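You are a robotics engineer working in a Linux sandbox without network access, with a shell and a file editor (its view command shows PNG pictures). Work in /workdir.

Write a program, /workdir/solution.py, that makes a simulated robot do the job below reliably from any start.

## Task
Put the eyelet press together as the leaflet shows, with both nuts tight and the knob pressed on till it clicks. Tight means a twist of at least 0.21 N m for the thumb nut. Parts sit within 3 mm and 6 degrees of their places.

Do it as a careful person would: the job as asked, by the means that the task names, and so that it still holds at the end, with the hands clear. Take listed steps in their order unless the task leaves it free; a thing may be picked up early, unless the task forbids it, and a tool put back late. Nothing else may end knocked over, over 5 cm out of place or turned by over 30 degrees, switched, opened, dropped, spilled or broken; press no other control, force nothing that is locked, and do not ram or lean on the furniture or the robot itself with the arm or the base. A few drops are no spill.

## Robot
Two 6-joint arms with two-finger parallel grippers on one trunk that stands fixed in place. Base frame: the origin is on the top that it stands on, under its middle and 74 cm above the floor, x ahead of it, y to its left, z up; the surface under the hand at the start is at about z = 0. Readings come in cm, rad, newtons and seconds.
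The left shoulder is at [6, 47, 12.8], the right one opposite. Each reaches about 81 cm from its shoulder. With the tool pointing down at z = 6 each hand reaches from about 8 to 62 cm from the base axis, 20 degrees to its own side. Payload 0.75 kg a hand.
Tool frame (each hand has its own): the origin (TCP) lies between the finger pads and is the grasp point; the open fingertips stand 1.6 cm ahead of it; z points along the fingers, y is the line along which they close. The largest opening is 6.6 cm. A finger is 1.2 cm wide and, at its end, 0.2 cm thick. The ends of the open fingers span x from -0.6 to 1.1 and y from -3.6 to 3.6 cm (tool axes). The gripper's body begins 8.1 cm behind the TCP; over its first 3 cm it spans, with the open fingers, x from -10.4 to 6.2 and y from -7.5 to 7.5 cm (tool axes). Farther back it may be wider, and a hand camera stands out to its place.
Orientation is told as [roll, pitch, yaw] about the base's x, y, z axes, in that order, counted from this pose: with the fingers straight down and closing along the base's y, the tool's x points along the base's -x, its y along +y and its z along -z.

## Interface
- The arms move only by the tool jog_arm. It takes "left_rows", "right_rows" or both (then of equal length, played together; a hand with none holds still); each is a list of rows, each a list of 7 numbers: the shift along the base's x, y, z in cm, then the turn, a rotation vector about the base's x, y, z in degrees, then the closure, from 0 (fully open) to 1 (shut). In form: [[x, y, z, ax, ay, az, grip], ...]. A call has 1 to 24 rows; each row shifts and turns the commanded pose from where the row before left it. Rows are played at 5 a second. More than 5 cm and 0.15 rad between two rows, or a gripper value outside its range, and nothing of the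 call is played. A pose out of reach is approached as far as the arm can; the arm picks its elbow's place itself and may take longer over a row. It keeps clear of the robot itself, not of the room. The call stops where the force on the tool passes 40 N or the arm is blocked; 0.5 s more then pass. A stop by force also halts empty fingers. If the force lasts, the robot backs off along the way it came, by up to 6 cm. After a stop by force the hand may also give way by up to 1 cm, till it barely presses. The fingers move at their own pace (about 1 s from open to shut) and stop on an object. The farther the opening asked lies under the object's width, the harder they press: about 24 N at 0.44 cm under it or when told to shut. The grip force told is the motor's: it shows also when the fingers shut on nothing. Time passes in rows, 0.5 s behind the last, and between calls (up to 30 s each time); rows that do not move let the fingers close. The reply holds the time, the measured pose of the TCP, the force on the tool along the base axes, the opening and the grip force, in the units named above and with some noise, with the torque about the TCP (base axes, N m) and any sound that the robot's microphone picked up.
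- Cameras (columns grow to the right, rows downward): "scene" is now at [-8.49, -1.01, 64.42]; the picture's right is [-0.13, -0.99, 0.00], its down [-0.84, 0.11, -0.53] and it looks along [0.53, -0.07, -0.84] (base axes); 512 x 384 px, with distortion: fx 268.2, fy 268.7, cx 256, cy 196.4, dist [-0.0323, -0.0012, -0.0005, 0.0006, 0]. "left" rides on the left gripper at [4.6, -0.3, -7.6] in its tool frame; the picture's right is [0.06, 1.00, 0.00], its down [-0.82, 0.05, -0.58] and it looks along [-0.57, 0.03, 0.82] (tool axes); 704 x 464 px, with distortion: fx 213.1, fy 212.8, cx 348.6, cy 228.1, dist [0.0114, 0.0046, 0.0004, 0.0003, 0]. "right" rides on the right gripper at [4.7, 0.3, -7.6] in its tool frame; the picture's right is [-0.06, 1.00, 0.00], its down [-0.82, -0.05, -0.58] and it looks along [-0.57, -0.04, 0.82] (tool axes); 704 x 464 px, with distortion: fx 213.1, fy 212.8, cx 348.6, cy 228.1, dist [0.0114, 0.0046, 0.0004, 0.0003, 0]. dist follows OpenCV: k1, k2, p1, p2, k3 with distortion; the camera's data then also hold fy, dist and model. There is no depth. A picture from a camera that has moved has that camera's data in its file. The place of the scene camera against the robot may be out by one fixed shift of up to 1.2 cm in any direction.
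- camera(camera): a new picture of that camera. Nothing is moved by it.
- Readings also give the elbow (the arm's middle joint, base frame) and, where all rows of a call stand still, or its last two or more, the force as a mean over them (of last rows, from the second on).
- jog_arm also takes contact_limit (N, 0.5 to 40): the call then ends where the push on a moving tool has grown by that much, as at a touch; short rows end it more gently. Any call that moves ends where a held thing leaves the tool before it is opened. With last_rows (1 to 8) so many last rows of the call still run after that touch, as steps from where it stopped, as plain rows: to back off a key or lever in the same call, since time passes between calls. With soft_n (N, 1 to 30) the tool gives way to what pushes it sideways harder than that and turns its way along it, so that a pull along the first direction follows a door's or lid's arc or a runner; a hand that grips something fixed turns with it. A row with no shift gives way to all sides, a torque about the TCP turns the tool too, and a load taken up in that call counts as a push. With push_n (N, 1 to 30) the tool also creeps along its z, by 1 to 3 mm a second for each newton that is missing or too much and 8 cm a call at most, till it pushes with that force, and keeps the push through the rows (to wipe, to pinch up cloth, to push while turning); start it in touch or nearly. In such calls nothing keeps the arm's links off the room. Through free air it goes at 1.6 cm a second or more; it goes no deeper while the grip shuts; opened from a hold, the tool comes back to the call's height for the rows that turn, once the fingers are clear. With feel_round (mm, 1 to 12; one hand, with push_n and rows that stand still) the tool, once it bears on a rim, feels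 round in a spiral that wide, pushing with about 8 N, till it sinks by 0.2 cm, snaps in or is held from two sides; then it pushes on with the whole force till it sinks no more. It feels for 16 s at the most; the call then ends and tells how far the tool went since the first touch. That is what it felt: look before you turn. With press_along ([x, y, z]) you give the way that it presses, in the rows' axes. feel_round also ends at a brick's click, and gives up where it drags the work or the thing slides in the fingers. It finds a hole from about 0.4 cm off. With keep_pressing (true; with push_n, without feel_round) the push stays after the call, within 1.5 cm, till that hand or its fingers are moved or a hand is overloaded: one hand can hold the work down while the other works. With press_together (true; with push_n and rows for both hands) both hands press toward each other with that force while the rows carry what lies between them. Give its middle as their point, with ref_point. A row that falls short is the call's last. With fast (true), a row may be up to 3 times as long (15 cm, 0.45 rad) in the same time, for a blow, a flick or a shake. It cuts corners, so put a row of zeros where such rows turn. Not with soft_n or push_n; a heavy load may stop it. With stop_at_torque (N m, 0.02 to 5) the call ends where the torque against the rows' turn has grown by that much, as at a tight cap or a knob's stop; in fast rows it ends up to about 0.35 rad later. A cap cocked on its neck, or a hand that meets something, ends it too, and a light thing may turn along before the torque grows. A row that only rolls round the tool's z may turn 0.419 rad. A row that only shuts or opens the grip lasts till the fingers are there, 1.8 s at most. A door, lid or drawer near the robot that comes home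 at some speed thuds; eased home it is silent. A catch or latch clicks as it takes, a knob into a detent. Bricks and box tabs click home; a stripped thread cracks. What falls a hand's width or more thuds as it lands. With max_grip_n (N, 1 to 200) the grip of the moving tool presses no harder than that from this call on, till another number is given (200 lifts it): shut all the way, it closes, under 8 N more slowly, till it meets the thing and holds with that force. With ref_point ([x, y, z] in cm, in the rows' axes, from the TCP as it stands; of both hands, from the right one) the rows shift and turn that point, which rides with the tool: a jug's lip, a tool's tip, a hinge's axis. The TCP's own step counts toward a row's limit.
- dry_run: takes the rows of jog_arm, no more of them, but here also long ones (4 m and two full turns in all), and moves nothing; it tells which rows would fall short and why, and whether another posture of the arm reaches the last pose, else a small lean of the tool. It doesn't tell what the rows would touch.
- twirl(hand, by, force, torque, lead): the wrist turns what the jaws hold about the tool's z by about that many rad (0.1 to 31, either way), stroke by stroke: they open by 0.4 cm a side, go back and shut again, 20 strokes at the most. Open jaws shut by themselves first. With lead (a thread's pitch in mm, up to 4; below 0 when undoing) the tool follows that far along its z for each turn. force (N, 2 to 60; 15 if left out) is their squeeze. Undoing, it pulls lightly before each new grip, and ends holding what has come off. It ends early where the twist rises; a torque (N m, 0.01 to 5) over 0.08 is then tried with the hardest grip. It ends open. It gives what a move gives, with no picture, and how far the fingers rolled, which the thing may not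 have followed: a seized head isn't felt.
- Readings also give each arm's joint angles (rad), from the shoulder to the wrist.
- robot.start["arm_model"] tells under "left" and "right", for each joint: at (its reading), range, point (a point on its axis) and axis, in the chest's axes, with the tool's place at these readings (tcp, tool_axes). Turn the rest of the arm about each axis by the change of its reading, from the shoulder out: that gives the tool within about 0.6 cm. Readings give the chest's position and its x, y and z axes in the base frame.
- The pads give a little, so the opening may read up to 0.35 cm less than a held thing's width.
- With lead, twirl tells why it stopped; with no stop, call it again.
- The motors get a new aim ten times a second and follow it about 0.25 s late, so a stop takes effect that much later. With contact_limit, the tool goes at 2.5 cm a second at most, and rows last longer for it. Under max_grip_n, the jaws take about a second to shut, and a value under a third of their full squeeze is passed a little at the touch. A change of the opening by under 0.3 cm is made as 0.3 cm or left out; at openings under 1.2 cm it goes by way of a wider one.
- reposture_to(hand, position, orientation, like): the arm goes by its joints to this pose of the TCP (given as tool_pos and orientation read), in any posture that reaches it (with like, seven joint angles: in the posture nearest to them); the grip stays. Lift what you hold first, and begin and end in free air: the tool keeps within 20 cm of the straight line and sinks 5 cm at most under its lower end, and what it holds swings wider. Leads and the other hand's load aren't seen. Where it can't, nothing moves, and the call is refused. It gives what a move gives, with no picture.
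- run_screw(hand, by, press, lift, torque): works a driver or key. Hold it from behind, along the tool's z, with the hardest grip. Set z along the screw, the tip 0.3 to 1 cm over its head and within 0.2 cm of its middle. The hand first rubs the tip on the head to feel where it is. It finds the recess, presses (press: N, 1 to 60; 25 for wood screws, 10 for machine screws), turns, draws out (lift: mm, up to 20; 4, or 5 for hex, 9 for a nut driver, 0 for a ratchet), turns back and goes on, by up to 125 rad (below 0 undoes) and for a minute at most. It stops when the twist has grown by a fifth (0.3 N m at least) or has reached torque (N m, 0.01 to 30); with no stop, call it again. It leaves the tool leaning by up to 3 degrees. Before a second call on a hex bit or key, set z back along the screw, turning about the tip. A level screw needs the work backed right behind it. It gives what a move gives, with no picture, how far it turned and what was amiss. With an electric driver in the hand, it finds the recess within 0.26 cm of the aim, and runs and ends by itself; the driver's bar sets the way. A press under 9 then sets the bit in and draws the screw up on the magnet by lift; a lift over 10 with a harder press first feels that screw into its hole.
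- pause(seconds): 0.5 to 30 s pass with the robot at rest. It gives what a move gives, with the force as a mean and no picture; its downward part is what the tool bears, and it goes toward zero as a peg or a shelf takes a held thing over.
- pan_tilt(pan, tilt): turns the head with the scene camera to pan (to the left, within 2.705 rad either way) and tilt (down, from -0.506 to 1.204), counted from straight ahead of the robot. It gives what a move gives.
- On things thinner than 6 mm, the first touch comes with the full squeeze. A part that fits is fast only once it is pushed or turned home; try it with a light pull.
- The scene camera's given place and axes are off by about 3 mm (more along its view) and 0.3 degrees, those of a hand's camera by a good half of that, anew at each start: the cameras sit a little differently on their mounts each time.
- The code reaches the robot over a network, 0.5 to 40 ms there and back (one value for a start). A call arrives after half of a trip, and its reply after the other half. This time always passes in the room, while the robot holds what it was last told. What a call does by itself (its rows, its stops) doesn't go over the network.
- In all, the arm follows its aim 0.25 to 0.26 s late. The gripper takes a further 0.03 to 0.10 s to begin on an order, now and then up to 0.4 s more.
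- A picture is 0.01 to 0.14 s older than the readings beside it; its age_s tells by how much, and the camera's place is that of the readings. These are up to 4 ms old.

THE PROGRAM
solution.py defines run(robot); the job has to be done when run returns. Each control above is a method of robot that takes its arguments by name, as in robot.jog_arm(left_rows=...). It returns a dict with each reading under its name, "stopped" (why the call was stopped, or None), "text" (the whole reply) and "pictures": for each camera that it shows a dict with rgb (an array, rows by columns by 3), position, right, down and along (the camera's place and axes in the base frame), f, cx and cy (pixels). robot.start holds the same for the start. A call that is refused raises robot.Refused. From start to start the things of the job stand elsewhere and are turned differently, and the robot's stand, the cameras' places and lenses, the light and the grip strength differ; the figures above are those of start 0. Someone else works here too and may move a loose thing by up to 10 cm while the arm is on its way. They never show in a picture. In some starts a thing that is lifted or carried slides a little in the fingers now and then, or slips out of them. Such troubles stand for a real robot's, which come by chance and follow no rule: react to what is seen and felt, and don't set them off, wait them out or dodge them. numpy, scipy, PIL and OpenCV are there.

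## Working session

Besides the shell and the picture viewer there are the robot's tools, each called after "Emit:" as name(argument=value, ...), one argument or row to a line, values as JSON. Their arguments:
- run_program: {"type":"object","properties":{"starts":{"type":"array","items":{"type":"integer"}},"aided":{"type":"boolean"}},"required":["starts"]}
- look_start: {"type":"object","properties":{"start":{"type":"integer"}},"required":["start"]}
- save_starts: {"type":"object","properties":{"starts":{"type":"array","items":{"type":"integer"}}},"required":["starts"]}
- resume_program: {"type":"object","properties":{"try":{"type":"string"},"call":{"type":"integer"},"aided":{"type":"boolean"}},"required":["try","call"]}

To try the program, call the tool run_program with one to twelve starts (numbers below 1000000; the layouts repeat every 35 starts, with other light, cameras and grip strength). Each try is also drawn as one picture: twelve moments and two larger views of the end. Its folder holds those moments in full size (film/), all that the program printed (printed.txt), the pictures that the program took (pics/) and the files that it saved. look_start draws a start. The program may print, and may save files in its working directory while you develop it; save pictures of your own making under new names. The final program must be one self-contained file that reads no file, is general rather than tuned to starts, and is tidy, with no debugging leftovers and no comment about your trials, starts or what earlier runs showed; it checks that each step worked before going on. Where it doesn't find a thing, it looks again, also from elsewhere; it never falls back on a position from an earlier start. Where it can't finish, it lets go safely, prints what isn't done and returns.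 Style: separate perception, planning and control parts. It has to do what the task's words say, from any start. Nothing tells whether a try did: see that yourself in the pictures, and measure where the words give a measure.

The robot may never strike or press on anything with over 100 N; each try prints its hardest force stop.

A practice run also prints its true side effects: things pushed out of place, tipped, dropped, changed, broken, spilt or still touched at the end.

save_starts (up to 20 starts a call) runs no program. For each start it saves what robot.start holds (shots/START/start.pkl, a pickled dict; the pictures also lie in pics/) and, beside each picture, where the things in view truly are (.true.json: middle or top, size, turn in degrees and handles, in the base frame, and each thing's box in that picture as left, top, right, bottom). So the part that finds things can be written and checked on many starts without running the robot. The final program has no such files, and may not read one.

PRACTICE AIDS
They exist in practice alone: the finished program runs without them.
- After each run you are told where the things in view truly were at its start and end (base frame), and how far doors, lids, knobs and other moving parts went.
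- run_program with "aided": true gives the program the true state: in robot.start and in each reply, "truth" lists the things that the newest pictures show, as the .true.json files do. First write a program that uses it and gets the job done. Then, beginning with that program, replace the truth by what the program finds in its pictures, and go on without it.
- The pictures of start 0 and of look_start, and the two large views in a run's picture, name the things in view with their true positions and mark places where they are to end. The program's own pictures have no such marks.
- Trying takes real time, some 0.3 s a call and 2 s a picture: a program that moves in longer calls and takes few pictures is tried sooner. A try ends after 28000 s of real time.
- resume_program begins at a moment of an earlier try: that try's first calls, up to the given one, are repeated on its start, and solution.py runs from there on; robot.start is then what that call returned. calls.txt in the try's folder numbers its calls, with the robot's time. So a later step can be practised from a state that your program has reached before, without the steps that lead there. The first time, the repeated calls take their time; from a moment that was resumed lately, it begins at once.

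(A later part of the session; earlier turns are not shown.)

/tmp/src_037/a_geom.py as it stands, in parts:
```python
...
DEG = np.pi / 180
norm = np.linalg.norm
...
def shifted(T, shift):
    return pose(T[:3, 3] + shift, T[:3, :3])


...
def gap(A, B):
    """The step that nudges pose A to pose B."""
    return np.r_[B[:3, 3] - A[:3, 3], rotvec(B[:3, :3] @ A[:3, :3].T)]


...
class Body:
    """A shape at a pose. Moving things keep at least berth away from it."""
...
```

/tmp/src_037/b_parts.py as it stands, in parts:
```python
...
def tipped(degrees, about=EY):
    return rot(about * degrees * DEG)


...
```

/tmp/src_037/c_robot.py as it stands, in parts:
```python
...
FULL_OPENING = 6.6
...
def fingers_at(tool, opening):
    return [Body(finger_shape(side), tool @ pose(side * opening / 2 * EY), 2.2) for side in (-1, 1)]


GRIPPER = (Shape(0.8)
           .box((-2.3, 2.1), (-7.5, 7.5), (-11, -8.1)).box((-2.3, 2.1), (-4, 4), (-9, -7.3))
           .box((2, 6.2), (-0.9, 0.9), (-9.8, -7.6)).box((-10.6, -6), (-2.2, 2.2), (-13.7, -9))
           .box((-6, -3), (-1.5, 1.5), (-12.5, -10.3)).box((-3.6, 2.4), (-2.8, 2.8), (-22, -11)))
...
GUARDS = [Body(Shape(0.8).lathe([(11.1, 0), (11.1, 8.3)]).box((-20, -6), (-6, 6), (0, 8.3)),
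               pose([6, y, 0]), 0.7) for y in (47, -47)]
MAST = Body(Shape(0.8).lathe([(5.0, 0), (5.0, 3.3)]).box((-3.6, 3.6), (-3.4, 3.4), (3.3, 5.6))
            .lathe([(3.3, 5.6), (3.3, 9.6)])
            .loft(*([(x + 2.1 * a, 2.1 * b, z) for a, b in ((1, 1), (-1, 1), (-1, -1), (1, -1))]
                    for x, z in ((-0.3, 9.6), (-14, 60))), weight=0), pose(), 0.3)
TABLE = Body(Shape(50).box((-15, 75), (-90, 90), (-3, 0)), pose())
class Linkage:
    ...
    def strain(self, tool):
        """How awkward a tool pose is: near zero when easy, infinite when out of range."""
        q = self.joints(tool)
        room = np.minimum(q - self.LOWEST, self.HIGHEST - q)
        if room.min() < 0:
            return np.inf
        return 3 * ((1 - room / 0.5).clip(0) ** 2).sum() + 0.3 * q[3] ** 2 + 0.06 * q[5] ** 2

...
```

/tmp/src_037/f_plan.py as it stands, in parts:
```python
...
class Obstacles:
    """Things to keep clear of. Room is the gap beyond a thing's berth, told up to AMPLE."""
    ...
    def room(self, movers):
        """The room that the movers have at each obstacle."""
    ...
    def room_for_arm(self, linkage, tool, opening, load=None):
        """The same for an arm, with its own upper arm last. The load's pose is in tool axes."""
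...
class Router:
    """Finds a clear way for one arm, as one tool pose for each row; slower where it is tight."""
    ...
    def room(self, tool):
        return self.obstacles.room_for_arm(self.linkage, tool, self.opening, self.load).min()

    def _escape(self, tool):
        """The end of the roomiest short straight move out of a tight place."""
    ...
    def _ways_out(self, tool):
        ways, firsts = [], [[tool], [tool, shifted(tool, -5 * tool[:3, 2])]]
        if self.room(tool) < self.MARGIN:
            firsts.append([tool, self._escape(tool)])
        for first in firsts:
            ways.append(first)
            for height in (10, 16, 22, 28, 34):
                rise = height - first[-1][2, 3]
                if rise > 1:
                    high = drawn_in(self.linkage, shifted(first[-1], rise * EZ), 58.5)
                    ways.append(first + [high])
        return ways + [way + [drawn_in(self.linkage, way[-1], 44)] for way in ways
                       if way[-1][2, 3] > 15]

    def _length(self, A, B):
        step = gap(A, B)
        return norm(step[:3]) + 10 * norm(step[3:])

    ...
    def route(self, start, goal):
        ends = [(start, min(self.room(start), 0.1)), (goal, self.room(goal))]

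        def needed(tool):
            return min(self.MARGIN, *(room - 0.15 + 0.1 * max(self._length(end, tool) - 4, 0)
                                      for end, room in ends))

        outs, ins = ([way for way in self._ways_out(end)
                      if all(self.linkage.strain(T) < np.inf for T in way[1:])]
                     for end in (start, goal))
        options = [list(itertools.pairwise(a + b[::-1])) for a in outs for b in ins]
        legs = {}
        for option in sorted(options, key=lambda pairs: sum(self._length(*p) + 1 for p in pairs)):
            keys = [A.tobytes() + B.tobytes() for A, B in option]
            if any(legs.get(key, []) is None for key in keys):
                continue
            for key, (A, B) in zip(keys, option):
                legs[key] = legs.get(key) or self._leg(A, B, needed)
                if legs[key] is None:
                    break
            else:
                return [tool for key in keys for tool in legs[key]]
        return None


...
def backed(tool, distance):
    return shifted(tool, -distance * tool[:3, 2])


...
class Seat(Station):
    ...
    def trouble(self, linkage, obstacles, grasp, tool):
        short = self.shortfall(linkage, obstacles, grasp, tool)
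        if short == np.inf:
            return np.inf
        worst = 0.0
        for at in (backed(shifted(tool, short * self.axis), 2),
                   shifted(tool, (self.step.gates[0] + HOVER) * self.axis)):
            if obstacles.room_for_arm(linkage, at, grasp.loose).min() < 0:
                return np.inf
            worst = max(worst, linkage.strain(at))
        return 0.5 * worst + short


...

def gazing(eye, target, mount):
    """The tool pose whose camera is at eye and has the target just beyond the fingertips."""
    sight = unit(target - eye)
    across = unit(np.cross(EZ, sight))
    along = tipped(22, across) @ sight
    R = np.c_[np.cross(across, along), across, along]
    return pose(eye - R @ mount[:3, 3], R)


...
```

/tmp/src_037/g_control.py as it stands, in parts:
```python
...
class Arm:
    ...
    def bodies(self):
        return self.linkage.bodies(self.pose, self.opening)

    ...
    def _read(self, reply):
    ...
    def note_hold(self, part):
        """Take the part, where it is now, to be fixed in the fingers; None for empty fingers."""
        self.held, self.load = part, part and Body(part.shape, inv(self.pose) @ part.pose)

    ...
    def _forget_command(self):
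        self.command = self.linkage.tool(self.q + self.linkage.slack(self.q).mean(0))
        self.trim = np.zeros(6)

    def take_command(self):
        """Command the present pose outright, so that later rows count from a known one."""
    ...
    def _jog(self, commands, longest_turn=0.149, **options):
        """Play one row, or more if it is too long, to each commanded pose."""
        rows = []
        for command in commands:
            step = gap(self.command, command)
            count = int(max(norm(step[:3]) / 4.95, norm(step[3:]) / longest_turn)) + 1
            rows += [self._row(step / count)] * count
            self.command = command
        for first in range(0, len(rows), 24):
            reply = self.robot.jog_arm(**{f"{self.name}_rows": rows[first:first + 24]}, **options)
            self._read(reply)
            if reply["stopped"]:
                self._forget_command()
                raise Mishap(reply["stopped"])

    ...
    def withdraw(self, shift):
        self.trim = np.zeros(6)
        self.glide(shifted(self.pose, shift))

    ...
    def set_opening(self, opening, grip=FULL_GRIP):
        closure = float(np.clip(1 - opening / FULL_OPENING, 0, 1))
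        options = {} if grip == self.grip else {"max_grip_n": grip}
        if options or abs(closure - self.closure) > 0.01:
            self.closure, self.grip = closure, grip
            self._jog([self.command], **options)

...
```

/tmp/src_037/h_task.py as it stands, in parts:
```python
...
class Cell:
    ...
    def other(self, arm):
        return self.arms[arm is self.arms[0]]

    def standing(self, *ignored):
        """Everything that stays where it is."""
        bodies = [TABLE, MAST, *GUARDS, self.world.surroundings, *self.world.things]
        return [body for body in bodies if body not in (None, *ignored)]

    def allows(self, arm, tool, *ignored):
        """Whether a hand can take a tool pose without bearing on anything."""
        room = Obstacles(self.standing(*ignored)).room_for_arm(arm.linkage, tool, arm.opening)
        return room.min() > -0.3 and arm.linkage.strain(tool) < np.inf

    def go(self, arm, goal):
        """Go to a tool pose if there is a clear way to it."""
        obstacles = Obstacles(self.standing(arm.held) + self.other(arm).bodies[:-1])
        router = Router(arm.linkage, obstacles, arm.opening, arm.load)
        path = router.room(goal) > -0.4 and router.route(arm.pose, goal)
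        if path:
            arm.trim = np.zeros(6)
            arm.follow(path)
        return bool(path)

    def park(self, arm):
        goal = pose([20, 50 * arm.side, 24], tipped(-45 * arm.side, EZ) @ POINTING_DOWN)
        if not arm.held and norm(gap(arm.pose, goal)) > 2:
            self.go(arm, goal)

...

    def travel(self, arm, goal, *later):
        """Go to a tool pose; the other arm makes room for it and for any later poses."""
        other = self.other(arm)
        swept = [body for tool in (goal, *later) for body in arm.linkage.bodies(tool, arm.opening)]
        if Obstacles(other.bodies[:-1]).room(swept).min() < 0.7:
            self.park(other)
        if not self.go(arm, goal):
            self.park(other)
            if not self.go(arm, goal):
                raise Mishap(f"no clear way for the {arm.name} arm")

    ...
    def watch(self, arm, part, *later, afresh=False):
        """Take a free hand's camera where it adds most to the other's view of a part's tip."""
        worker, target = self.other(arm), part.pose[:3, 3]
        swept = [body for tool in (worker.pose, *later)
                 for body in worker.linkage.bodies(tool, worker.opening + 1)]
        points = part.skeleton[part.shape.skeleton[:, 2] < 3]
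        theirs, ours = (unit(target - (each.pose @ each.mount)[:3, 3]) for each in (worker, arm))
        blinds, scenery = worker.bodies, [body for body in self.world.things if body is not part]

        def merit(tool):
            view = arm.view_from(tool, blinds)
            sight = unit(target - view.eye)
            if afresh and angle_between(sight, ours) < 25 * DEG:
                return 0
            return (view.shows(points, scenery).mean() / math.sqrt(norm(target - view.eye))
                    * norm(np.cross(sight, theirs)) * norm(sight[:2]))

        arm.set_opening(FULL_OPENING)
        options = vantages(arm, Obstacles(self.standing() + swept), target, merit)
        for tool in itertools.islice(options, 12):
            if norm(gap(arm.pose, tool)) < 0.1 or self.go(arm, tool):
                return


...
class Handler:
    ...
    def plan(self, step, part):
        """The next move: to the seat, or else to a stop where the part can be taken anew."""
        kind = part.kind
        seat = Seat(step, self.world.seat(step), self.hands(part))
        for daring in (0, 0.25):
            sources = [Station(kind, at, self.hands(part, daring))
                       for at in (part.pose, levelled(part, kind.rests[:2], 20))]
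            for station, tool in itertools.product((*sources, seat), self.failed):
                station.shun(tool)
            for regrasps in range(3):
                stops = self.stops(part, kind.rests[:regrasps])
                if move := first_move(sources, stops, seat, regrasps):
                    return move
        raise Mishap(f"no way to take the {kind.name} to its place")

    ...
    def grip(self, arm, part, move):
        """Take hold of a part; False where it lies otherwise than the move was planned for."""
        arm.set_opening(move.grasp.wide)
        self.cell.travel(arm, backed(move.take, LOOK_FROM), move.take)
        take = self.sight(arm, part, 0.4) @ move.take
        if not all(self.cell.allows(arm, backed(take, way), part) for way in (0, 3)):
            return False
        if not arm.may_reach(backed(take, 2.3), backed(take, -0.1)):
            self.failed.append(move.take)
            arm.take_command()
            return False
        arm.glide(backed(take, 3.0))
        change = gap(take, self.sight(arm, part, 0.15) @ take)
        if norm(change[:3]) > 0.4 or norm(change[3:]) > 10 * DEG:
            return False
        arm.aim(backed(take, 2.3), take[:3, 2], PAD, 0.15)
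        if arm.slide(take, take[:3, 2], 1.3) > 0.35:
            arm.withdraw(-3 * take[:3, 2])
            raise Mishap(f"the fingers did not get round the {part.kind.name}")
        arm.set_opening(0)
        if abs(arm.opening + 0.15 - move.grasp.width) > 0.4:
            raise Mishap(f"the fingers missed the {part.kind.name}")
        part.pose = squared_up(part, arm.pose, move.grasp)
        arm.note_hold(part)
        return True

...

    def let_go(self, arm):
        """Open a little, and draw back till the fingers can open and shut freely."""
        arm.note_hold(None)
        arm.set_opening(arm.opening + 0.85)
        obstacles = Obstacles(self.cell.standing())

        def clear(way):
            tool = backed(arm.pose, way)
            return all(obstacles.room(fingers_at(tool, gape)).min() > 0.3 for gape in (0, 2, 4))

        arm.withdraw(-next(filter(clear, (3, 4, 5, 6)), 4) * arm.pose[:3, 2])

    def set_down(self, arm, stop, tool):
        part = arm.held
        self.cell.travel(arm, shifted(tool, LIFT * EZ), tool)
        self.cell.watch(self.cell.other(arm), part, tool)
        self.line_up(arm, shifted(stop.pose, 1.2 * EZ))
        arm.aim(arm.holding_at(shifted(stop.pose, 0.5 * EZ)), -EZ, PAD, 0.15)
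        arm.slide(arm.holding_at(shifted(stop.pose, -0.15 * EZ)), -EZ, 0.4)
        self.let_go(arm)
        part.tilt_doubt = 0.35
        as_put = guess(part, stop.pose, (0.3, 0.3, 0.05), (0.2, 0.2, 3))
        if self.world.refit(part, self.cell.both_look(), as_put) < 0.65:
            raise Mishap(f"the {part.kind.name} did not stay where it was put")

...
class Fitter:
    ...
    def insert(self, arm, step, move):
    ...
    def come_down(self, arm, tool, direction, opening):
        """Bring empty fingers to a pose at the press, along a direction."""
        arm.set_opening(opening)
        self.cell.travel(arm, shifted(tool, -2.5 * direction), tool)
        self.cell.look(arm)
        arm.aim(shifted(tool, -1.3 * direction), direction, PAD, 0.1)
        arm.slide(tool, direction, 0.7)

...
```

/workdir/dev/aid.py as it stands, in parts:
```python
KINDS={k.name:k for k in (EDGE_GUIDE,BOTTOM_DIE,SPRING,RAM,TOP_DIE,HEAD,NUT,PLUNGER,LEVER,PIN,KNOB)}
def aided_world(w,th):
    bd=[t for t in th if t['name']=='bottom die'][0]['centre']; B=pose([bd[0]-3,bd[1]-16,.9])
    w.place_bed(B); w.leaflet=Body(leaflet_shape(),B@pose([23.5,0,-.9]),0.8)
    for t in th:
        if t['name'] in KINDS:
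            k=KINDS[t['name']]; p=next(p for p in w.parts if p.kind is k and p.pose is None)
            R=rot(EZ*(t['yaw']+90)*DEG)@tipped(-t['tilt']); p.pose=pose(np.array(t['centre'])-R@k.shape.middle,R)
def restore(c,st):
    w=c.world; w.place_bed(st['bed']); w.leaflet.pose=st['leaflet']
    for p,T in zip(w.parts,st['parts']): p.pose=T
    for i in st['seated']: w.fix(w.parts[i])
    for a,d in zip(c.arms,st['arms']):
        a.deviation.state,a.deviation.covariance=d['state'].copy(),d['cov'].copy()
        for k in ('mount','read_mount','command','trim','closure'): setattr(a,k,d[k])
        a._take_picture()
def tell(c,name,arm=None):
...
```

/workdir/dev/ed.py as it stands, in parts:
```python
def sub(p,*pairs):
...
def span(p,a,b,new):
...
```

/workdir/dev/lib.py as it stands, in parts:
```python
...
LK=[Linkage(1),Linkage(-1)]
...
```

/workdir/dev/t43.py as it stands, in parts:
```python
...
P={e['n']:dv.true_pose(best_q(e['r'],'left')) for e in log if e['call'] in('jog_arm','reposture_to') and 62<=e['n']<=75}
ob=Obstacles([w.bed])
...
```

```bash
cd /workdir && python3 - <<'E'
exec(open('dev/ed.py').read())
span('src/h_task.py','    def let_go(','    def set_down(','''    def let_go(self, arm):
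        arm.note_hold(None)
        arm.set_opening(arm.opening + 0.85)
        arm.withdraw(retreat(arm, Obstacles(self.cell.standing())))

''')
sub('src/f_plan.py','''def gazing(''','''def retreat(arm, obstacles):
    """The roomiest short shift that takes loosened fingers to where they can open and shut."""
    tool, options = arm.pose, []
    for slant in (0, -20, 20, -40, 40):
        direction, cost = -tipped(slant, tool[:3, 1]) @ tool[:3, 2], 0.01 * abs(slant)
        for way in range(1, 7):
            at = shifted(tool, way * direction)
            rooms = obstacles.room_for_arm(arm.linkage, at, arm.opening)
            cost += 0.01 + ((0.6 - rooms).clip(0) ** 2).sum() + 10 * max(-rooms.min(), 0)
            if way >= 3:
                play = min(obstacles.room(fingers_at(at, gape)).min() for gape in (0, 2, 4))
                at_end = 3 * max(0.3 - play, 0) + min(0.1 * arm.linkage.strain(at), 3)
                options.append((cost + at_end, way * direction))
    return min(options, key=lambda option: option[0])[1]


def gazing(''','''            worst = max(worst, linkage.strain(at))
        return 0.5 * worst + short
''','''            cramped = max(1 - obstacles.room([Body(GRIPPER, at)]).min(), 0)
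            worst = max(worst, 0.5 * linkage.strain(at) + 2 * cramped)
        return worst + short
''','''        ways, firsts = [], [[tool], [tool, shifted(tool, -5 * tool[:3, 2])]]
        if self.room(tool) < self.MARGIN:
            firsts.append([tool, self._escape(tool)])
''','''        ways, firsts = [], [[tool], [tool, shifted(tool, -5 * tool[:3, 2])]]
        if self.room(tool) < self.MARGIN:
            firsts.insert(0, [tool, self._escape(tool)])
''','''        options = [list(itertools.pairwise(a + b[::-1])) for a in outs for b in ins]
        legs = {}
        for option in sorted(options, key=lambda pairs: sum(self._length(*p) + 1 for p in pairs)):
''','''        options = [list(itertools.pairwise(a + b[::-1])) for a in outs for b in ins]
        options.sort(key=lambda pairs: sum(self._length(*pair) + 1 for pair in pairs))
        if self.room(start) < 0.3:
            escape = self._escape(start)
            options.sort(key=lambda pairs: not np.allclose(pairs[0][1], escape))
        legs = {}
        for option in options:
''')
sub('src/f_plan.py','firsts.insert(0, [tool, self._escape(tool)])','firsts.append([tool, self._escape(tool)])')
sub('src/g_control.py','''        self.trim = np.zeros(6)

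    def take_command''','''        self.trim, self.held_short = np.zeros(6), False

    def take_command''','''            self._read(reply)
            if reply["stopped"]:''','''            self._read(reply)
            self.held_short |= "out of reach" in reply["text"]
            if reply["stopped"]:''')
sub('src/h_task.py','''            self.failed.append(move.take)
            arm.take_command()
''','''            self.failed.append(move.take)
''','''        obstacles = Obstacles(self.standing(arm.held) + self.other(arm).bodies[:-1])
''','''        if arm.held_short:
            arm.take_command()
        obstacles = Obstacles(self.standing(arm.held) + self.other(arm).bodies[:-1])
''','''    def travel(self''','''    def set_fingers(self, arm, opening):
        """Open or shut empty fingers, elsewhere if there is no room for it here."""
        gapes = np.arange(opening, arm.opening, math.copysign(1, arm.opening - opening))
        fingers = [finger for gape in gapes for finger in fingers_at(arm.pose, gape)]
        if Obstacles(self.standing(*GUARDS)).room(fingers).min() < 0:
            self.park(arm)
        arm.set_opening(opening)

    def travel(self''','''        arm.set_opening(FULL_OPENING)
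        options = vantages''','''        self.set_fingers(arm, FULL_OPENING)
        options = vantages''','''        arm.set_opening(move.grasp.wide)
''','''        self.cell.set_fingers(arm, move.grasp.wide)
''','''        arm.set_opening(opening)
        self.cell.travel(arm, shifted(tool, -2.5''','''        self.cell.set_fingers(arm, opening)
        self.cell.travel(arm, shifted(tool, -2.5''',
'''        if not all(self.cell.allows(arm, backed(take, way), part) for way in (0, 3)):
            return False
''','''        has_room = all(self.cell.allows(arm, backed(take, way), part) for way in (0, 3))
        if not has_room or norm(gap(move.take, take)[3:]) > 10 * DEG:
            return False
''','''            for station, tool in itertools.product((*sources, seat), self.failed):
''','''            sources[1].costs += 3 * norm(gap(part.pose, sources[1].pose)[3:])
            for station, tool in itertools.product((*sources, seat), self.failed):
''')
E
cat >> dev/t43.py <<'E'
class A: pose=P[63]; opening=2.08; linkage=LK[0]
t=time.time(); print(retreat(A,Obstacles([TABLE,MAST,*GUARDS,w.surroundings,*w.things])),time.time()-t)
R=Router(LK[0],Obstacles([TABLE,MAST,*GUARDS,w.surroundings,*w.things]),2.08,None)
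print([ (gap(P[66],T)[:3],round(R.room(T),2)) for T in R.route(P[66],P[72])[:5]])
E
python3 dev/t43.py 2>&1 | tail -2 | sed 's/np.float64//g'; (python3 dev/t17.py 0 > /tmp/p0.txt 2>&1 &) ; timeout 570 python3 dev/t17.py 1 > /tmp/p1.txt 2>&1; sort -n /tmp/p0.txt /tmp/p1.txt | tr '\n' ';'
```

```text
[ 0.01 -0.01  3.  ] 0.13701200485229492
[(array([ 0.41, -0.41,  0.82]), (-0.12)), (array([ 0.81, -0.81,  1.64]), (0.57)), (array([ 1.52, -1.52,  3.07]), (1.6)), (array([ 1.83, -1.83,  3.69]), (2.04)), (array([ 1.92, -1.55,  4.06]), (1.87))]
0 28s;1 35s plunger:L20R0;2 21s;3 40s knob:R25R30;4 25s plunger:L23R0;5 20s;6 28s plunger:L10R0;7 19s;8 20s;9 16s;10 50s guide:L40L0 plunger:L23L0 knob:R30R40;11 15s;12 18s;13 25s plunger:L6R0;14 19s;15 21s;16 21s;17 18s;18 22s;19 19s;20 17s;21 24s;22 21s;23 18s;24 45s spring:L33!;25 17s;26 23s;27 23s;28 26s plunger:L10R0;29 24s;30 27s;31 81s nut:R15!R42;33 19s;
```

```bash
cd /workdir && sleep 45; tail -2 /tmp/p0.txt; python3 mk.py - && python3 -c "import solution" && rm -f trace.txt && rm -rf /tmp/src_038 && cp -r src /tmp/src_038
```

```text
30 27s
32 24s
```

Emit:
run_program(
  starts=[162,163,165,167,168,169,146,151,164,171,150,143],
)

```text
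start 162: the program ran to its end; ended at 1038 s after 738 calls; force stops 0; side effects: none; picture: runs/038_start162/film.png
truly, at the start (base frame, cm): bottom die middle [27.0, 18.0, 5.2], turned -90.0 degrees; edge guide middle [16.0, 36.5, 1.8], turned 127.0 degrees; return spring middle [7.1, 18.6, 2.3], turned 167.0 degrees; return spring middle [15.3, 17.8, 3.2], turned 79.0 degrees; ram bar middle [37.5, 27.0, 1.7], turned -90.0 degrees; top die middle [26.1, 33.2, 3.8], turned -90.0 degrees; press head middle [41.6, -29.1, 4.0], turned 1.0 degrees; plunger middle [32.6, 35.2, 3.4], turned -165.0 degrees; cam lever middle [40.6, -8.2, 5.5], turned -178.0 degrees; pivot pin middle [28.6, -24.0, 3.1], turned -92.0 degrees; thumb nut middle [14.7, -16.0, 1.7], turned -96.0 degrees; thumb nut middle [13.3, -5.1, 1.7], turned -148.0 degrees; lever knob middle [2.8, -29.2, 1.5], turned 84.0 degrees; press bed middle [24.0, 2.0, 8.3], turned -90.0 degrees; press kit board middle [29.0, 2.0, 2.5], turned -90.0 degrees; roll of pouch cloth middle [50.4, -70.0, 4.2], turned -180.0 degrees
truly, at the end (base frame, cm): bottom die middle [24.0, 2.0, 3.4], turned -74.0 degrees; edge guide middle [27.7, 2.0, 4.0], turned 90.0 degrees; return spring middle [24.0, -4.2, 5.4], turned -150.0 degrees; return spring middle [23.9, 8.2, 5.4], turned 52.0 degrees; ram bar middle [24.0, 2.0, 8.5], turned -90.0 degrees; press head middle [23.9, 2.0, 15.2], turned 90.0 degrees; plunger middle [23.9, 1.9, 13.0], turned -135.0 degrees; cam lever middle [24.0, 2.1, 20.1], turned -90.0 degrees; pivot pin middle [23.2, 2.0, 17.0], turned -90.0 degrees; thumb nut middle [23.9, -4.2, 14.6], turned -139.0 degrees; thumb nut middle [24.0, 8.2, 14.6], turned -157.0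 degrees; lever knob middle [24.0, 2.1, 25.3], turned -163.0 degrees; lining middle [7.9, -70.6, 1.5], its own corners [[4.1, -73.6, 0.1], [-0.9, -66.9, 0.1], [4.1, -66.7, 2.8], [16.1, -78.1, 0.1]], 31% lying open; roll of pouch cloth middle [50.4, -70.0, 4.2], turned -180.0 degrees
edge guide: the edge guide has moved in the fingers
edge guide: something is in the way of the left hand
edge guide: the edge guide is held awkwardly
ram bar: stopped in row 5 (left hand): the held thing left the tool; the commanded pose is now the measured one
thumb nut twisted to 0.57 N m
thumb nut twisted to 0.54 N m
The eyelet press is put together.

start 163: the program ran to its end; ended at 1204 s after 860 calls; force stops 0; side effects: none; picture: runs/038_start163/film.png
truly, at the start (base frame, cm): bottom die middle [32.0, 18.0, 5.2], turned -90.0 degrees; edge guide middle [23.2, 29.4, 1.8], turned 82.0 degrees; return spring middle [22.3, 20.9, 3.2], turned -177.0 degrees; return spring middle [5.6, 23.4, 2.3], turned 16.0 degrees; ram bar middle [42.5, 27.0, 1.7], turned -90.0 degrees; top die middle [47.7, 34.4, 3.2], turned -81.0 degrees; press head middle [39.2, -30.8, 4.0], turned 171.0 degrees; plunger middle [34.9, 29.6, 3.4], turned -36.0 degrees; cam lever middle [47.8, 9.3, 5.5], turned -155.0 degrees; pivot pin middle [33.6, -24.0, 3.1], turned -92.0 degrees; thumb nut middle [21.8, -16.7, 1.7], turned -57.0 degrees; thumb nut middle [18.1, -7.2, 1.7], turned -46.0 degrees; lever knob middle [8.2, -30.7, 1.5], turned -84.0 degrees; press bed middle [29.0, 2.0, 8.3], turned -90.0 degrees; press kit board middle [34.0, 2.0, 2.5], turned -90.0 degrees; press leaflet middle [62.8, 6.2, 13.3], turned -89.0 degrees
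truly, at the end (base frame, cm): bottom die middle [28.9, 2.1, 3.4], turned -79.0 degrees; return spring middle [29.1, 8.3, 5.4], turned -162.0 degrees; return spring middle [28.9, -4.1, 5.4], turned -32.0 degrees; ram bar middle [29.0, 2.0, 8.5], turned -90.0 degrees; top die middle [29.0, 2.0, 8.2], turned -123.0 degrees; press head middle [29.0, 2.1, 15.2], turned -90.0 degrees; cam lever middle [29.0, 2.2, 20.1], turned -90.0 degrees; pivot pin middle [28.3, 2.2, 17.0], turned -90.0 degrees; thumb nut middle [29.0, -4.1, 14.6], turned -39.0 degrees; thumb nut middle [29.0, 8.3, 14.6], turned -66.0 degrees; lever knob middle [29.0, 2.2, 25.3], turned -95.0 degrees; lining middle [12.9, -70.6, 1.5], its own corners [[9.1, -73.6, 0.1], [4.1, -66.9, 0.1], [9.1, -66.7, 2.8], [21.1, -78.1, 0.1]], 31% lying open
return spring: stopped in row 11 (left hand): the held thing left the tool; the commanded pose is now the measured one
top die: stopped in row 8 (left hand): the held thing left the tool; the commanded pose is now the measured one
thumb nut twisted to 0.41 N m
thumb nut: the thumb nut is not where it was
thumb nut twisted to 0.54 N m
The eyelet press is put together.

start 165: the program ran to its end; ended at 996 s after 720 calls; force stops 0; side effects: none; picture: runs/038_start165/film.png
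truly, at the start (base frame, cm): bottom die middle [32.0, 13.0, 5.2], turned -90.0 degrees; edge guide middle [25.4, 23.8, 1.8], turned -126.0 degrees; return spring middle [5.0, 13.1, 2.3], turned 111.0 degrees; return spring middle [19.9, 22.9, 3.2], turned -179.0 degrees; ram bar middle [38.1, 21.8, 1.7], turned 92.0 degrees; top die middle [47.3, 25.3, 3.2], turned 25.0 degrees; press head middle [47.7, -30.0, 4.0], turned -5.0 degrees; plunger middle [47.1, 30.9, 3.4], turned -97.0 degrees; cam lever middle [49.0, -11.4, 5.5], turned -17.0 degrees; pivot pin middle [33.6, -29.0, 3.1], turned -92.0 degrees; thumb nut middle [27.5, -24.1, 1.7], turned -118.0 degrees; thumb nut middle [16.3, -13.1, 1.0], turned 171.0 degrees; lever knob middle [17.9, -40.1, 2.7], turned 78.0 degrees; press bed middle [29.0, -3.0, 8.3], turned -90.0 degrees; press kit board middle [34.0, -3.0, 2.5], turned -90.0 degrees; press leaflet middle [63.0, -3.0, 13.3], turned -89.0 degrees
truly, at the end (base frame, cm): bottom die middle [29.0, -3.0, 3.4], turned -90.0 degrees; return spring middle [28.9, -9.1, 5.4], turned 75.0 degrees; return spring middle [29.0, 3.3, 5.4], turned 137.0 degrees; ram bar middle [28.9, -3.0, 8.5], turned 90.0 degrees; press head middle [28.9, -2.9, 15.2], turned 90.0 degrees; cam lever middle [28.9, -2.9, 20.1], turned 90.0 degrees; pivot pin middle [28.2, -2.9, 17.0], turned -90.0 degrees; thumb nut middle [28.9, -9.1, 14.6], turned -130.0 degrees; thumb nut middle [28.9, 3.3, 14.6], turned 23.0 degrees; lever knob middle [28.9, -2.9, 25.3], turned -25.0 degrees; lining middle [12.9, -75.6, 1.5], its own corners [[9.1, -78.6, 0.1], [4.1, -71.9, 0.1], [9.1, -71.7, 2.8], [21.1, -83.1, 0.1]], 31% lying open
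edge guide: the edge guide is not where it was
thumb nut twisted to 0.42 N m
thumb nut twisted to 0.06 N m
thumb nut twisted to 0.51 N m
The eyelet press is put together.

start 167: the program ran to its end; ended at 1033 s after 728 calls; force stops 0; side effects: none; picture: runs/038_start167/film.png
truly, at the start (base frame, cm): bottom die middle [22.0, 18.0, 5.2], turned -90.0 degrees; edge guide middle [3.0, 19.0, 0.9], turned 1.0 degrees; return spring middle [18.5, 35.1, 3.2], turned 58.0 degrees; return spring middle [16.4, 29.2, 3.2], turned 44.0 degrees; ram bar middle [32.5, 27.0, 1.7], turned -90.0 degrees; top die middle [26.4, 35.4, 3.2], turned -86.0 degrees; press head middle [35.0, -25.2, 4.0], turned 119.0 degrees; plunger middle [37.6, 34.4, 3.4], turned -119.0 degrees; cam lever middle [30.4, -6.2, 5.5], turned -121.0 degrees; pivot pin middle [23.6, -24.0, 3.1], turned -92.0 degrees; thumb nut middle [8.0, -11.9, 1.7], turned 52.0 degrees; thumb nut middle [8.0, -17.2, 1.7], turned 135.0 degrees; lever knob middle [10.8, -24.2, 2.7], turned 40.0 degrees; press bed middle [19.0, 2.0, 8.3], turned -90.0 degrees; press kit board middle [24.0, 2.0, 2.5], turned -90.0 degrees; press leaflet middle [52.7, 1.1, 13.3], turned -91.0 degrees
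truly, at the end (base frame, cm): bottom die middle [19.0, 1.9, 3.4], turned -75.0 degrees; return spring middle [18.9, -4.3, 5.4], turned 137.0 degrees; return spring middle [19.1, 8.2, 5.4], turned 131.0 degrees; ram bar middle [19.0, 2.0, 8.5], turned -90.0 degrees; press head middle [19.0, 1.9, 15.2], turned 90.0 degrees; plunger middle [18.9, 1.9, 13.0], turned 79.0 degrees; cam lever middle [18.9, 2.0, 20.1], turned -90.0 degrees; pivot pin middle [18.3, 2.0, 17.0], turned -90.0 degrees; thumb nut middle [19.0, 8.2, 14.6], turned 12.0 degrees; thumb nut middle [19.0, -4.2, 14.6], turned 104.0 degrees; lever knob middle [18.9, 2.0, 25.3], turned -42.0 degrees; lining middle [2.9, -70.6, 1.5], its own corners [[-0.9, -73.6, 0.1], [-5.9, -67.0, 0.1], [-0.8, -66.7, 2.8], [11.1, -78.1, 0.1]], 31% lying open; roll of pouch cloth middle [45.4, -70.0, 4.2], turned -180.0 degrees; packing card middle [47.5, 79.8, 6.4], turned 0.0 degrees
thumb nut: the thumb nut is not where it was
thumb nut: stopped in row 4 (right hand): the held thing left the tool; the commanded pose is now the measured one
thumb nut twisted to 0.53 N m
thumb nut twisted to 0.50 N m
The eyelet press is put together.

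start 168: the program ran to its end; ended at 1082 s after 776 calls; force stops 0; side effects: none; picture: runs/038_start168/film.png
truly, at the start (base frame, cm): bottom die middle [32.0, 8.0, 5.2], turned -90.0 degrees; edge guide middle [18.6, 24.4, 1.8], turned 180.0 degrees; return spring middle [25.0, 16.3, 3.2], turned 70.0 degrees; return spring middle [13.0, 29.8, 1.1], turned -88.0 degrees; ram bar middle [39.9, 19.9, 1.7], turned 70.0 degrees; top die middle [47.9, 22.5, 3.2], turned 10.0 degrees; press head middle [35.7, -41.0, 4.0], turned -171.0 degrees; plunger middle [30.8, 31.0, 2.5], turned 108.0 degrees; cam lever middle [47.3, -29.5, 5.5], turned 20.0 degrees; pivot pin middle [33.6, -34.0, 3.1], turned -92.0 degrees; thumb nut middle [18.5, -30.5, 1.7], turned -117.0 degrees; thumb nut middle [16.2, -18.1, 0.9], turned 14.0 degrees; lever knob middle [19.9, -41.2, 2.7], turned -135.0 degrees; packing card middle [57.5, 69.8, 6.4], turned 0.0 degrees; packing card middle [57.5, 73.4, 6.4], turned 0.0 degrees; packing card middle [57.5, 77.0, 6.4], turned 0.0 degrees
truly, at the end (base frame, cm): bottom die middle [29.1, -7.9, 3.4], turned -141.0 degrees; return spring middle [29.1, -1.7, 5.4], turned 31.0 degrees; return spring middle [29.1, -14.2, 5.4], turned -85.0 degrees; ram bar middle [29.1, -7.9, 8.5], turned 90.0 degrees; press head middle [29.0, -8.0, 15.2], turned -90.0 degrees; plunger middle [29.0, -8.0, 13.0], turned -128.0 degrees; cam lever middle [29.0, -8.0, 20.1], turned 90.0 degrees; pivot pin middle [28.3, -8.0, 17.0], turned -90.0 degrees; thumb nut middle [29.1, -14.1, 14.6], turned -103.0 degrees; thumb nut middle [29.1, -1.7, 14.6], turned -140.0 degrees; lever knob middle [29.0, -8.0, 25.3], turned 142.0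 degrees; lining middle [12.9, -80.6, 1.5], its own corners [[9.1, -83.6, 0.1], [4.1, -76.9, 0.1], [9.1, -76.7, 2.8], [21.1, -88.1, 0.1]], 31% lying open
edge guide: no clear way for the left arm
thumb nut twisted to 0.68 N m
thumb nut twisted to 0.67 N m
The eyelet press is put together.

start 169: the program ran to its end; ended at 996 s after 710 calls; force stops 0; side effects: none; picture: runs/038_start169/film.png
truly, at the start (base frame, cm): bottom die middle [22.0, 18.0, 5.2], turned -90.0 degrees; edge guide middle [14.9, 25.9, 1.8], turned -68.0 degrees; return spring middle [17.1, 18.0, 3.2], turned -179.0 degrees; return spring middle [3.4, 25.7, 1.1], turned -90.0 degrees; ram bar middle [33.7, 29.7, 1.7], turned -96.0 degrees; top die middle [41.5, 28.9, 2.3], turned 16.0 degrees; press head middle [37.5, -28.5, 4.0], turned 44.0 degrees; plunger middle [22.3, 34.4, 3.4], turned 9.0 degrees; cam lever middle [29.8, -1.5, 5.5], turned 109.0 degrees; pivot pin middle [23.6, -24.0, 3.1], turned -92.0 degrees; thumb nut middle [10.0, -1.9, 1.7], turned -158.0 degrees; thumb nut middle [10.3, -22.2, 1.7], turned 158.0 degrees; lever knob middle [1.6, -31.3, 1.8], turned -40.0 degrees; press bed middle [19.0, 2.0, 8.3], turned -90.0 degrees; press kit board middle [24.0, 2.0, 2.5], turned -90.0 degrees; press leaflet middle [52.8, 4.5, 13.3], turned -89.0 degrees
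truly, at the end (base frame, cm): bottom die middle [19.1, 1.9, 3.4], turned -74.0 degrees; edge guide middle [22.9, 1.9, 4.0], turned -90.0 degrees; return spring middle [19.0, 8.1, 5.4], turned 139.0 degrees; return spring middle [19.0, -4.3, 5.4], turned 155.0 degrees; ram bar middle [19.1, 1.9, 8.5], turned -90.0 degrees; press head middle [19.0, 1.9, 15.2], turned 90.0 degrees; cam lever middle [19.0, 1.7, 20.1], turned 90.0 degrees; pivot pin middle [18.3, 1.8, 17.0], turned -90.0 degrees; thumb nut middle [19.0, 8.1, 14.6], turned -169.0 degrees; thumb nut middle [19.0, -4.3, 14.6], turned 136.0 degrees; lever knob middle [19.0, 1.7, 25.3], turned 157.0 degrees; lining middle [2.9, -70.6, 1.5], its own corners [[-0.9, -73.6, 0.1], [-5.9, -67.0, 0.1], [-0.8, -66.7, 2.8], [11.1, -78.1, 0.1]], 31% lying open; roll of pouch cloth middle [45.4, -70.0, 4.2], turned -180.0 degrees; packing card middle [47.5, 79.8, 6.4], turned 0.0 degrees
return spring: the return spring is not where it was
thumb nut twisted to 0.43 N m
thumb nut twisted to 0.38 N m
The eyelet press is put together.

start 146: the program ran to its end; ended at 982 s after 712 calls; force stops 0; side effects: none; picture: runs/038_start146/film.png
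truly, at the start (base frame, cm): bottom die middle [32.0, 8.0, 5.2], turned -90.0 degrees; edge guide middle [28.4, 29.6, 1.8], turned -14.0 degrees; return spring middle [13.3, 15.7, 2.3], turned -127.0 degrees; return spring middle [17.6, 27.6, 3.2], turned -153.0 degrees; ram bar middle [47.5, 18.0, 1.7], turned 77.0 degrees; top die middle [38.2, 27.6, 3.2], turned -24.0 degrees; press head middle [46.2, -38.4, 4.0], turned -126.0 degrees; plunger middle [35.3, 14.2, 3.4], turned -32.0 degrees; cam lever middle [46.3, -18.3, 5.5], turned 60.0 degrees; pivot pin middle [33.6, -34.0, 3.1], turned -92.0 degrees; thumb nut middle [21.1, -29.0, 1.7], turned 88.0 degrees; thumb nut middle [20.0, -13.1, 1.7], turned -148.0 degrees; lever knob middle [21.7, -43.8, 2.7], turned 92.0 degrees; packing card middle [57.5, 69.8, 6.4], turned 0.0 degrees; packing card middle [57.5, 73.4, 6.4], turned 0.0 degrees; packing card middle [57.5, 77.0, 6.4], turned 0.0 degrees
truly, at the end (base frame, cm): bottom die middle [29.0, -7.9, 3.4], turned -145.0 degrees; edge guide middle [32.9, -8.0, 4.0], turned -90.0 degrees; return spring middle [29.0, -1.7, 5.4], turned -165.0 degrees; return spring middle [29.1, -14.1, 5.4], turned 38.0 degrees; ram bar middle [29.1, -8.0, 8.5], turned 90.0 degrees; top die middle [29.1, -8.0, 8.2], turned -38.0 degrees; press head middle [29.1, -8.0, 15.2], turned -90.0 degrees; plunger middle [29.1, -8.0, 13.0], turned 162.0 degrees; cam lever middle [29.1, -8.0, 20.1], turned 90.0 degrees; pivot pin middle [28.3, -8.0, 17.0], turned -90.0 degrees; thumb nut middle [29.0, -14.2, 14.6], turned 63.0 degrees; thumb nut middle [29.0, -1.8, 14.6], turned 100.0 degrees; lever knob middle [29.1, -7.9, 25.3], turned -101.0 degrees; lining middle [12.9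, -80.6, 1.5], its own corners [[9.1, -83.6, 0.1], [4.1, -76.9, 0.1], [9.2, -76.7, 2.8], [21.1, -88.1, 0.1]], 31% lying open
thumb nut twisted to 0.50 N m
thumb nut twisted to 0.51 N m
The eyelet press is put together.

start 151: the program ran to its end; ended at 956 s after 692 calls; force stops 0; side effects: none; picture: runs/038_start151/film.png
truly, at the start (base frame, cm): bottom die middle [32.0, 18.0, 5.2], turned -90.0 degrees; edge guide middle [17.9, 27.3, 1.8], turned -71.0 degrees; return spring middle [16.1, 0.9, 2.3], turned 135.0 degrees; return spring middle [19.7, 19.3, 3.2], turned -25.0 degrees; ram bar middle [42.5, 27.0, 1.7], turned -90.0 degrees; top die middle [31.4, 37.4, 3.2], turned -21.0 degrees; press head middle [47.2, -23.0, 4.0], turned -94.0 degrees; plunger middle [46.7, 26.8, 3.4], turned -91.0 degrees; cam lever middle [39.3, 3.9, 5.5], turned -5.0 degrees; pivot pin middle [33.6, -24.0, 3.1], turned -92.0 degrees; thumb nut middle [26.1, -21.1, 1.7], turned 141.0 degrees; thumb nut middle [16.5, -19.1, 1.0], turned 44.0 degrees; lever knob middle [9.7, -29.7, 1.8], turned -70.0 degrees; press bed middle [29.0, 2.0, 8.3], turned -90.0 degrees; press kit board middle [34.0, 2.0, 2.5], turned -90.0 degrees; press leaflet middle [61.7, 3.5, 13.3], turned -90.0 degrees
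truly, at the end (base frame, cm): bottom die middle [29.0, 2.0, 3.4], turned -89.0 degrees; edge guide middle [32.8, 1.9, 4.0], turned -90.0 degrees; return spring middle [28.9, -4.2, 5.4], turned 167.0 degrees; return spring middle [29.0, 8.2, 5.4], turned 17.0 degrees; ram bar middle [29.0, 2.0, 8.5], turned -90.0 degrees; press head middle [29.0, 2.1, 15.2], turned -90.0 degrees; plunger middle [28.9, 2.1, 13.0], turned -57.0 degrees; cam lever middle [29.0, 1.9, 20.1], turned 90.0 degrees; pivot pin middle [28.3, 2.0, 17.0], turned -90.0 degrees; thumb nut middle [29.0, 8.2, 14.6], turned 131.0 degrees; thumb nut middle [29.0, -4.2, 14.6], turned -113.0 degrees; lever knob middle [29.0, 1.9, 25.3], turned 65.0 degrees; lining middle [12.9, -70.6, 1.5], its own corners [[9.1, -73.6, 0.1], [4.1, -66.9, 0.1], [9.2, -66.7, 2.8], [21.1, -78.1, 0.1]], 31% lying open
thumb nut twisted to 0.52 N m
thumb nut twisted to 0.45 N m
The eyelet press is put together.

start 164: the program ran to its end; ended at 1376 s after 872 calls; force stops 0; side effects: none; picture: runs/038_start164/film.png
truly, at the start (base frame, cm): bottom die middle [32.0, 18.0, 5.2], turned -90.0 degrees; edge guide middle [21.3, 20.9, 1.8], turned -151.0 degrees; return spring middle [15.0, 36.4, 1.1], turned -76.0 degrees; return spring middle [17.8, 30.3, 3.2], turned 51.0 degrees; ram bar middle [40.0, 28.5, 1.7], turned 101.0 degrees; top die middle [29.6, 30.3, 3.8], turned -164.0 degrees; press head middle [38.3, -32.2, 4.0], turned 24.0 degrees; plunger middle [33.4, 40.6, 2.5], turned 104.0 degrees; cam lever middle [44.5, -6.9, 5.5], turned -163.0 degrees; pivot pin middle [33.6, -24.0, 3.1], turned -92.0 degrees; thumb nut middle [18.6, -16.1, 1.7], turned -40.0 degrees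; thumb nut middle [19.9, -3.7, 1.7], turned 146.0 degrees; lever knob middle [17.7, -28.2, 2.7], turned 89.0 degrees; press bed middle [29.0, 2.0, 8.3], turned -90.0 degrees; press kit board middle [34.0, 2.0, 2.5], turned -90.0 degrees; press leaflet middle [62.5, 4.2, 13.3], turned -89.0 degrees
truly, at the end (base frame, cm): bottom die middle [29.1, 2.0, 3.4], turned -92.0 degrees; edge guide middle [32.8, 2.0, 4.0], turned 90.0 degrees; return spring middle [28.9, -4.1, 5.4], turned 12.0 degrees; return spring middle [29.1, 8.2, 5.4], turned 150.0 degrees; ram bar middle [29.0, 2.0, 8.5], turned -90.0 degrees; top die middle [29.1, 1.9, 8.2], turned 139.0 degrees; press head middle [29.1, 2.0, 15.2], turned 90.0 degrees; plunger middle [29.0, 2.0, 13.0], turned -145.0 degrees; cam lever middle [29.1, 1.9, 20.1], turned -90.0 degrees; pivot pin middle [28.4, 1.9, 17.0], turned -90.0 degrees; thumb nut middle [29.0, -4.2, 14.6], turned -78.0 degrees; thumb nut middle [29.1, 8.2, 14.6], turned -125.0 degrees; lever knob middle [29.1, 1.9, 25.3], turned -4.0 degrees; lining middle [12.9, -70.6, 1.5], its own corners [[9.1, -73.6, 0.1], [4.1, -66.9, 0.1], [9.2, -66.7, 2.8], [21.1, -78.1, 0.1]], 31% lying open
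return spring: stopped in row 5 (left hand): the held thing left the tool; the commanded pose is now the measured one
ram bar: the ram bar is not where it was
ram bar: stopped in row 7 (left hand): the held thing left the tool; the commanded pose is now the measured one
thumb nut: stopped in row 1 (left hand): the held thing left the tool; the commanded pose is now the measured one
thumb nut twisted to 0.54 N m
thumb nut twisted to 0.55 N m
The eyelet press is put together.

start 171: the program ran to its end; ended at 1244 s after 751 calls; force stops 0; side effects: none; picture: runs/038_start171/film.png
truly, at the start (base frame, cm): bottom die middle [22.0, 18.0, 5.2], turned -90.0 degrees; edge guide middle [2.4, 19.6, 0.9], turned -12.0 degrees; return spring middle [14.2, 31.7, 3.2], turned -56.0 degrees; return spring middle [-0.3, 32.5, 2.3], turned 72.0 degrees; ram bar middle [35.6, 33.5, 1.7], turned -164.0 degrees; top die middle [32.5, 25.2, 3.2], turned -156.0 degrees; press head middle [27.1, -34.9, 4.0], turned -85.0 degrees; plunger middle [24.1, 39.3, 3.4], turned 12.0 degrees; cam lever middle [35.1, -9.1, 5.5], turned 22.0 degrees; pivot pin middle [23.6, -24.0, 3.1], turned -92.0 degrees; thumb nut middle [5.9, -4.4, 1.3], turned -84.0 degrees; thumb nut middle [16.0, -19.5, 1.7], turned -161.0 degrees; lever knob middle [11.5, -25.5, 2.7], turned 160.0 degrees; press leaflet middle [52.6, 3.7, 13.3], turned -92.0 degrees; press kit board middle [24.0, 2.0, 2.5], turned -90.0 degrees; press bed middle [19.0, 2.0, 8.3], turned -90.0 degrees
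truly, at the end (base frame, cm): bottom die middle [19.1, 2.0, 3.4], turned -74.0 degrees; return spring middle [19.1, 8.2, 5.4], turned 18.0 degrees; return spring middle [19.1, -4.2, 5.4], turned -22.0 degrees; ram bar middle [19.1, 2.1, 8.5], turned 90.0 degrees; press head middle [19.0, 1.9, 15.2], turned -90.0 degrees; plunger middle [19.1, 1.9, 13.0], turned 36.0 degrees; cam lever middle [19.0, 1.8, 20.1], turned 90.0 degrees; pivot pin middle [18.4, 1.9, 17.0], turned -90.0 degrees; thumb nut middle [19.1, 8.2, 14.6], turned -109.0 degrees; thumb nut middle [19.0, -4.2, 14.6], turned 170.0 degrees; lever knob middle [19.0, 1.8, 25.3], turned -113.0 degrees; lining middle [2.9, -70.6, 1.5], its own corners [[-0.9, -73.6, 0.1], [-5.9, -66.9, 0.1], [-0.9, -66.7, 2.8], [11.1, -78.1, 0.1]], 31% lying open; roll of pouch cloth middle [45.4, -70.0, 4.2], turned -180.0 degrees; packing card middle [47.5, 79.8, 6.4], turned 0.0 degrees
thumb nut: the thumb nut could not be brought to its place
thumb nut twisted to 0.53 N m
thumb nut twisted to 0.45 N m
The eyelet press is put together.

start 150: the program ran to its end; ended at 1161 s after 815 calls; force stops 0; side effects: none; picture: runs/038_start150/film.png
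truly, at the start (base frame, cm): bottom die middle [27.0, 18.0, 5.2], turned -90.0 degrees; edge guide middle [13.4, 33.8, 1.8], turned 36.0 degrees; return spring middle [24.0, 24.1, 3.2], turned 93.0 degrees; return spring middle [14.2, 24.0, 3.2], turned -113.0 degrees; ram bar middle [38.3, 31.2, 1.7], turned 78.0 degrees; top die middle [32.5, 30.4, 3.2], turned -169.0 degrees; press head middle [39.0, -23.0, 4.0], turned -90.0 degrees; plunger middle [49.1, 28.1, 0.9], turned -73.0 degrees; cam lever middle [33.7, 2.3, 5.5], turned 59.0 degrees; pivot pin middle [28.6, -24.0, 3.1], turned -92.0 degrees; thumb nut middle [20.7, -15.9, 1.7], turned -73.0 degrees; thumb nut middle [15.6, -12.7, 1.7], turned 140.0 degrees; lever knob middle [3.2, -33.9, 1.5], turned 92.0 degrees; press kit board middle [29.0, 2.0, 2.5], turned -90.0 degrees; press bed middle [24.0, 2.0, 8.3], turned -90.0 degrees; press leaflet middle [58.0, 2.5, 13.3], turned -89.0 degrees
truly, at the end (base frame, cm): bottom die middle [23.9, 2.0, 3.4], turned -74.0 degrees; edge guide middle [27.8, 2.0, 4.0], turned -90.0 degrees; return spring middle [24.0, 8.3, 5.4], turned 43.0 degrees; return spring middle [24.0, -4.1, 5.4], turned 176.0 degrees; ram bar middle [24.0, 2.0, 8.5], turned 90.0 degrees; press head middle [24.0, 2.1, 15.2], turned -90.0 degrees; plunger middle [23.9, 2.1, 13.0], turned -129.0 degrees; cam lever middle [24.0, 1.9, 20.1], turned 90.0 degrees; pivot pin middle [23.3, 2.0, 17.0], turned -90.0 degrees; thumb nut middle [24.0, -4.2, 14.6], turned -76.0 degrees; thumb nut middle [24.0, 8.2, 14.6], turned 160.0 degrees; lever knob middle [24.0, 1.9, 25.3], turned 159.0 degrees; lining middle [7.9, -70.6, 1.5], its own corners [[4.1, -73.6, 0.1], [-0.9, -66.9, 0.1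], [4.2, -66.7, 2.8], [16.1, -78.1, 0.1]], 31% lying open; roll of pouch cloth middle [50.4, -70.0, 4.2], turned -180.0 degrees
thumb nut twisted to 0.04 N m
thumb nut twisted to 0.48 N m
thumb nut twisted to 0.52 N m
plunger: stopped in row 7 (left hand): the held thing left the tool; the commanded pose is now the measured one
The eyelet press is put together.

start 143: the program ran to its end; ended at 1058 s after 736 calls; force stops 0; side effects: none; picture: runs/038_start143/film.png
truly, at the start (base frame, cm): bottom die middle [32.0, 13.0, 5.2], turned -90.0 degrees; edge guide middle [17.8, 32.9, 1.8], turned 112.0 degrees; return spring middle [20.7, 19.0, 3.2], turned -36.0 degrees; return spring middle [19.1, 12.7, 3.2], turned -104.0 degrees; ram bar middle [47.8, 28.3, 1.7], turned -13.0 degrees; top die middle [34.4, 19.7, 3.8], turned -101.0 degrees; press head middle [47.5, -33.4, 4.0], turned 9.0 degrees; plunger middle [43.8, 20.1, 3.4], turned -99.0 degrees; cam lever middle [37.1, 0.8, 5.5], turned -89.0 degrees; pivot pin middle [33.6, -29.0, 3.1], turned -92.0 degrees; thumb nut middle [18.0, -10.1, 1.7], turned -168.0 degrees; thumb nut middle [18.3, -4.8, 1.7], turned 111.0 degrees; lever knob middle [18.8, -50.7, 1.5], turned 5.0 degrees; press bed middle [29.0, -3.0, 8.3], turned -90.0 degrees; press kit board middle [34.0, -3.0, 2.5], turned -90.0 degrees; press leaflet middle [62.5, -3.0, 13.3], turned -90.0 degrees
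truly, at the end (base frame, cm): bottom die middle [28.9, -3.0, 3.4], turned -89.0 degrees; edge guide middle [32.8, -2.9, 4.0], turned 90.0 degrees; return spring middle [28.8, -9.2, 5.4], turned 31.0 degrees; return spring middle [29.0, 3.2, 5.4], turned -123.0 degrees; ram bar middle [28.9, -3.0, 8.5], turned -90.0 degrees; press head middle [28.9, -2.9, 15.2], turned 90.0 degrees; cam lever middle [28.9, -2.8, 20.1], turned -90.0 degrees; pivot pin middle [28.2, -2.9, 17.0], turned -90.0 degrees; thumb nut middle [28.9, -9.2, 14.6], turned 165.0 degrees; thumb nut middle [29.0, 3.2, 14.6], turned 104.0 degrees; lever knob middle [28.9, -2.8, 25.3], turned -75.0 degrees; lining middle [12.9, -75.6, 1.5], its own corners [[9.1, -78.6, 0.1], [4.1, -71.9, 0.1], [9.2, -71.7, 2.8], [21.1, -83.1, 0.1]], 31% lying open
return spring: the return spring does not sit in its place
return spring: the return spring is not where it was
thumb nut twisted to 0.40 N m
thumb nut twisted to 0.38 N m
The eyelet press is put together.
```

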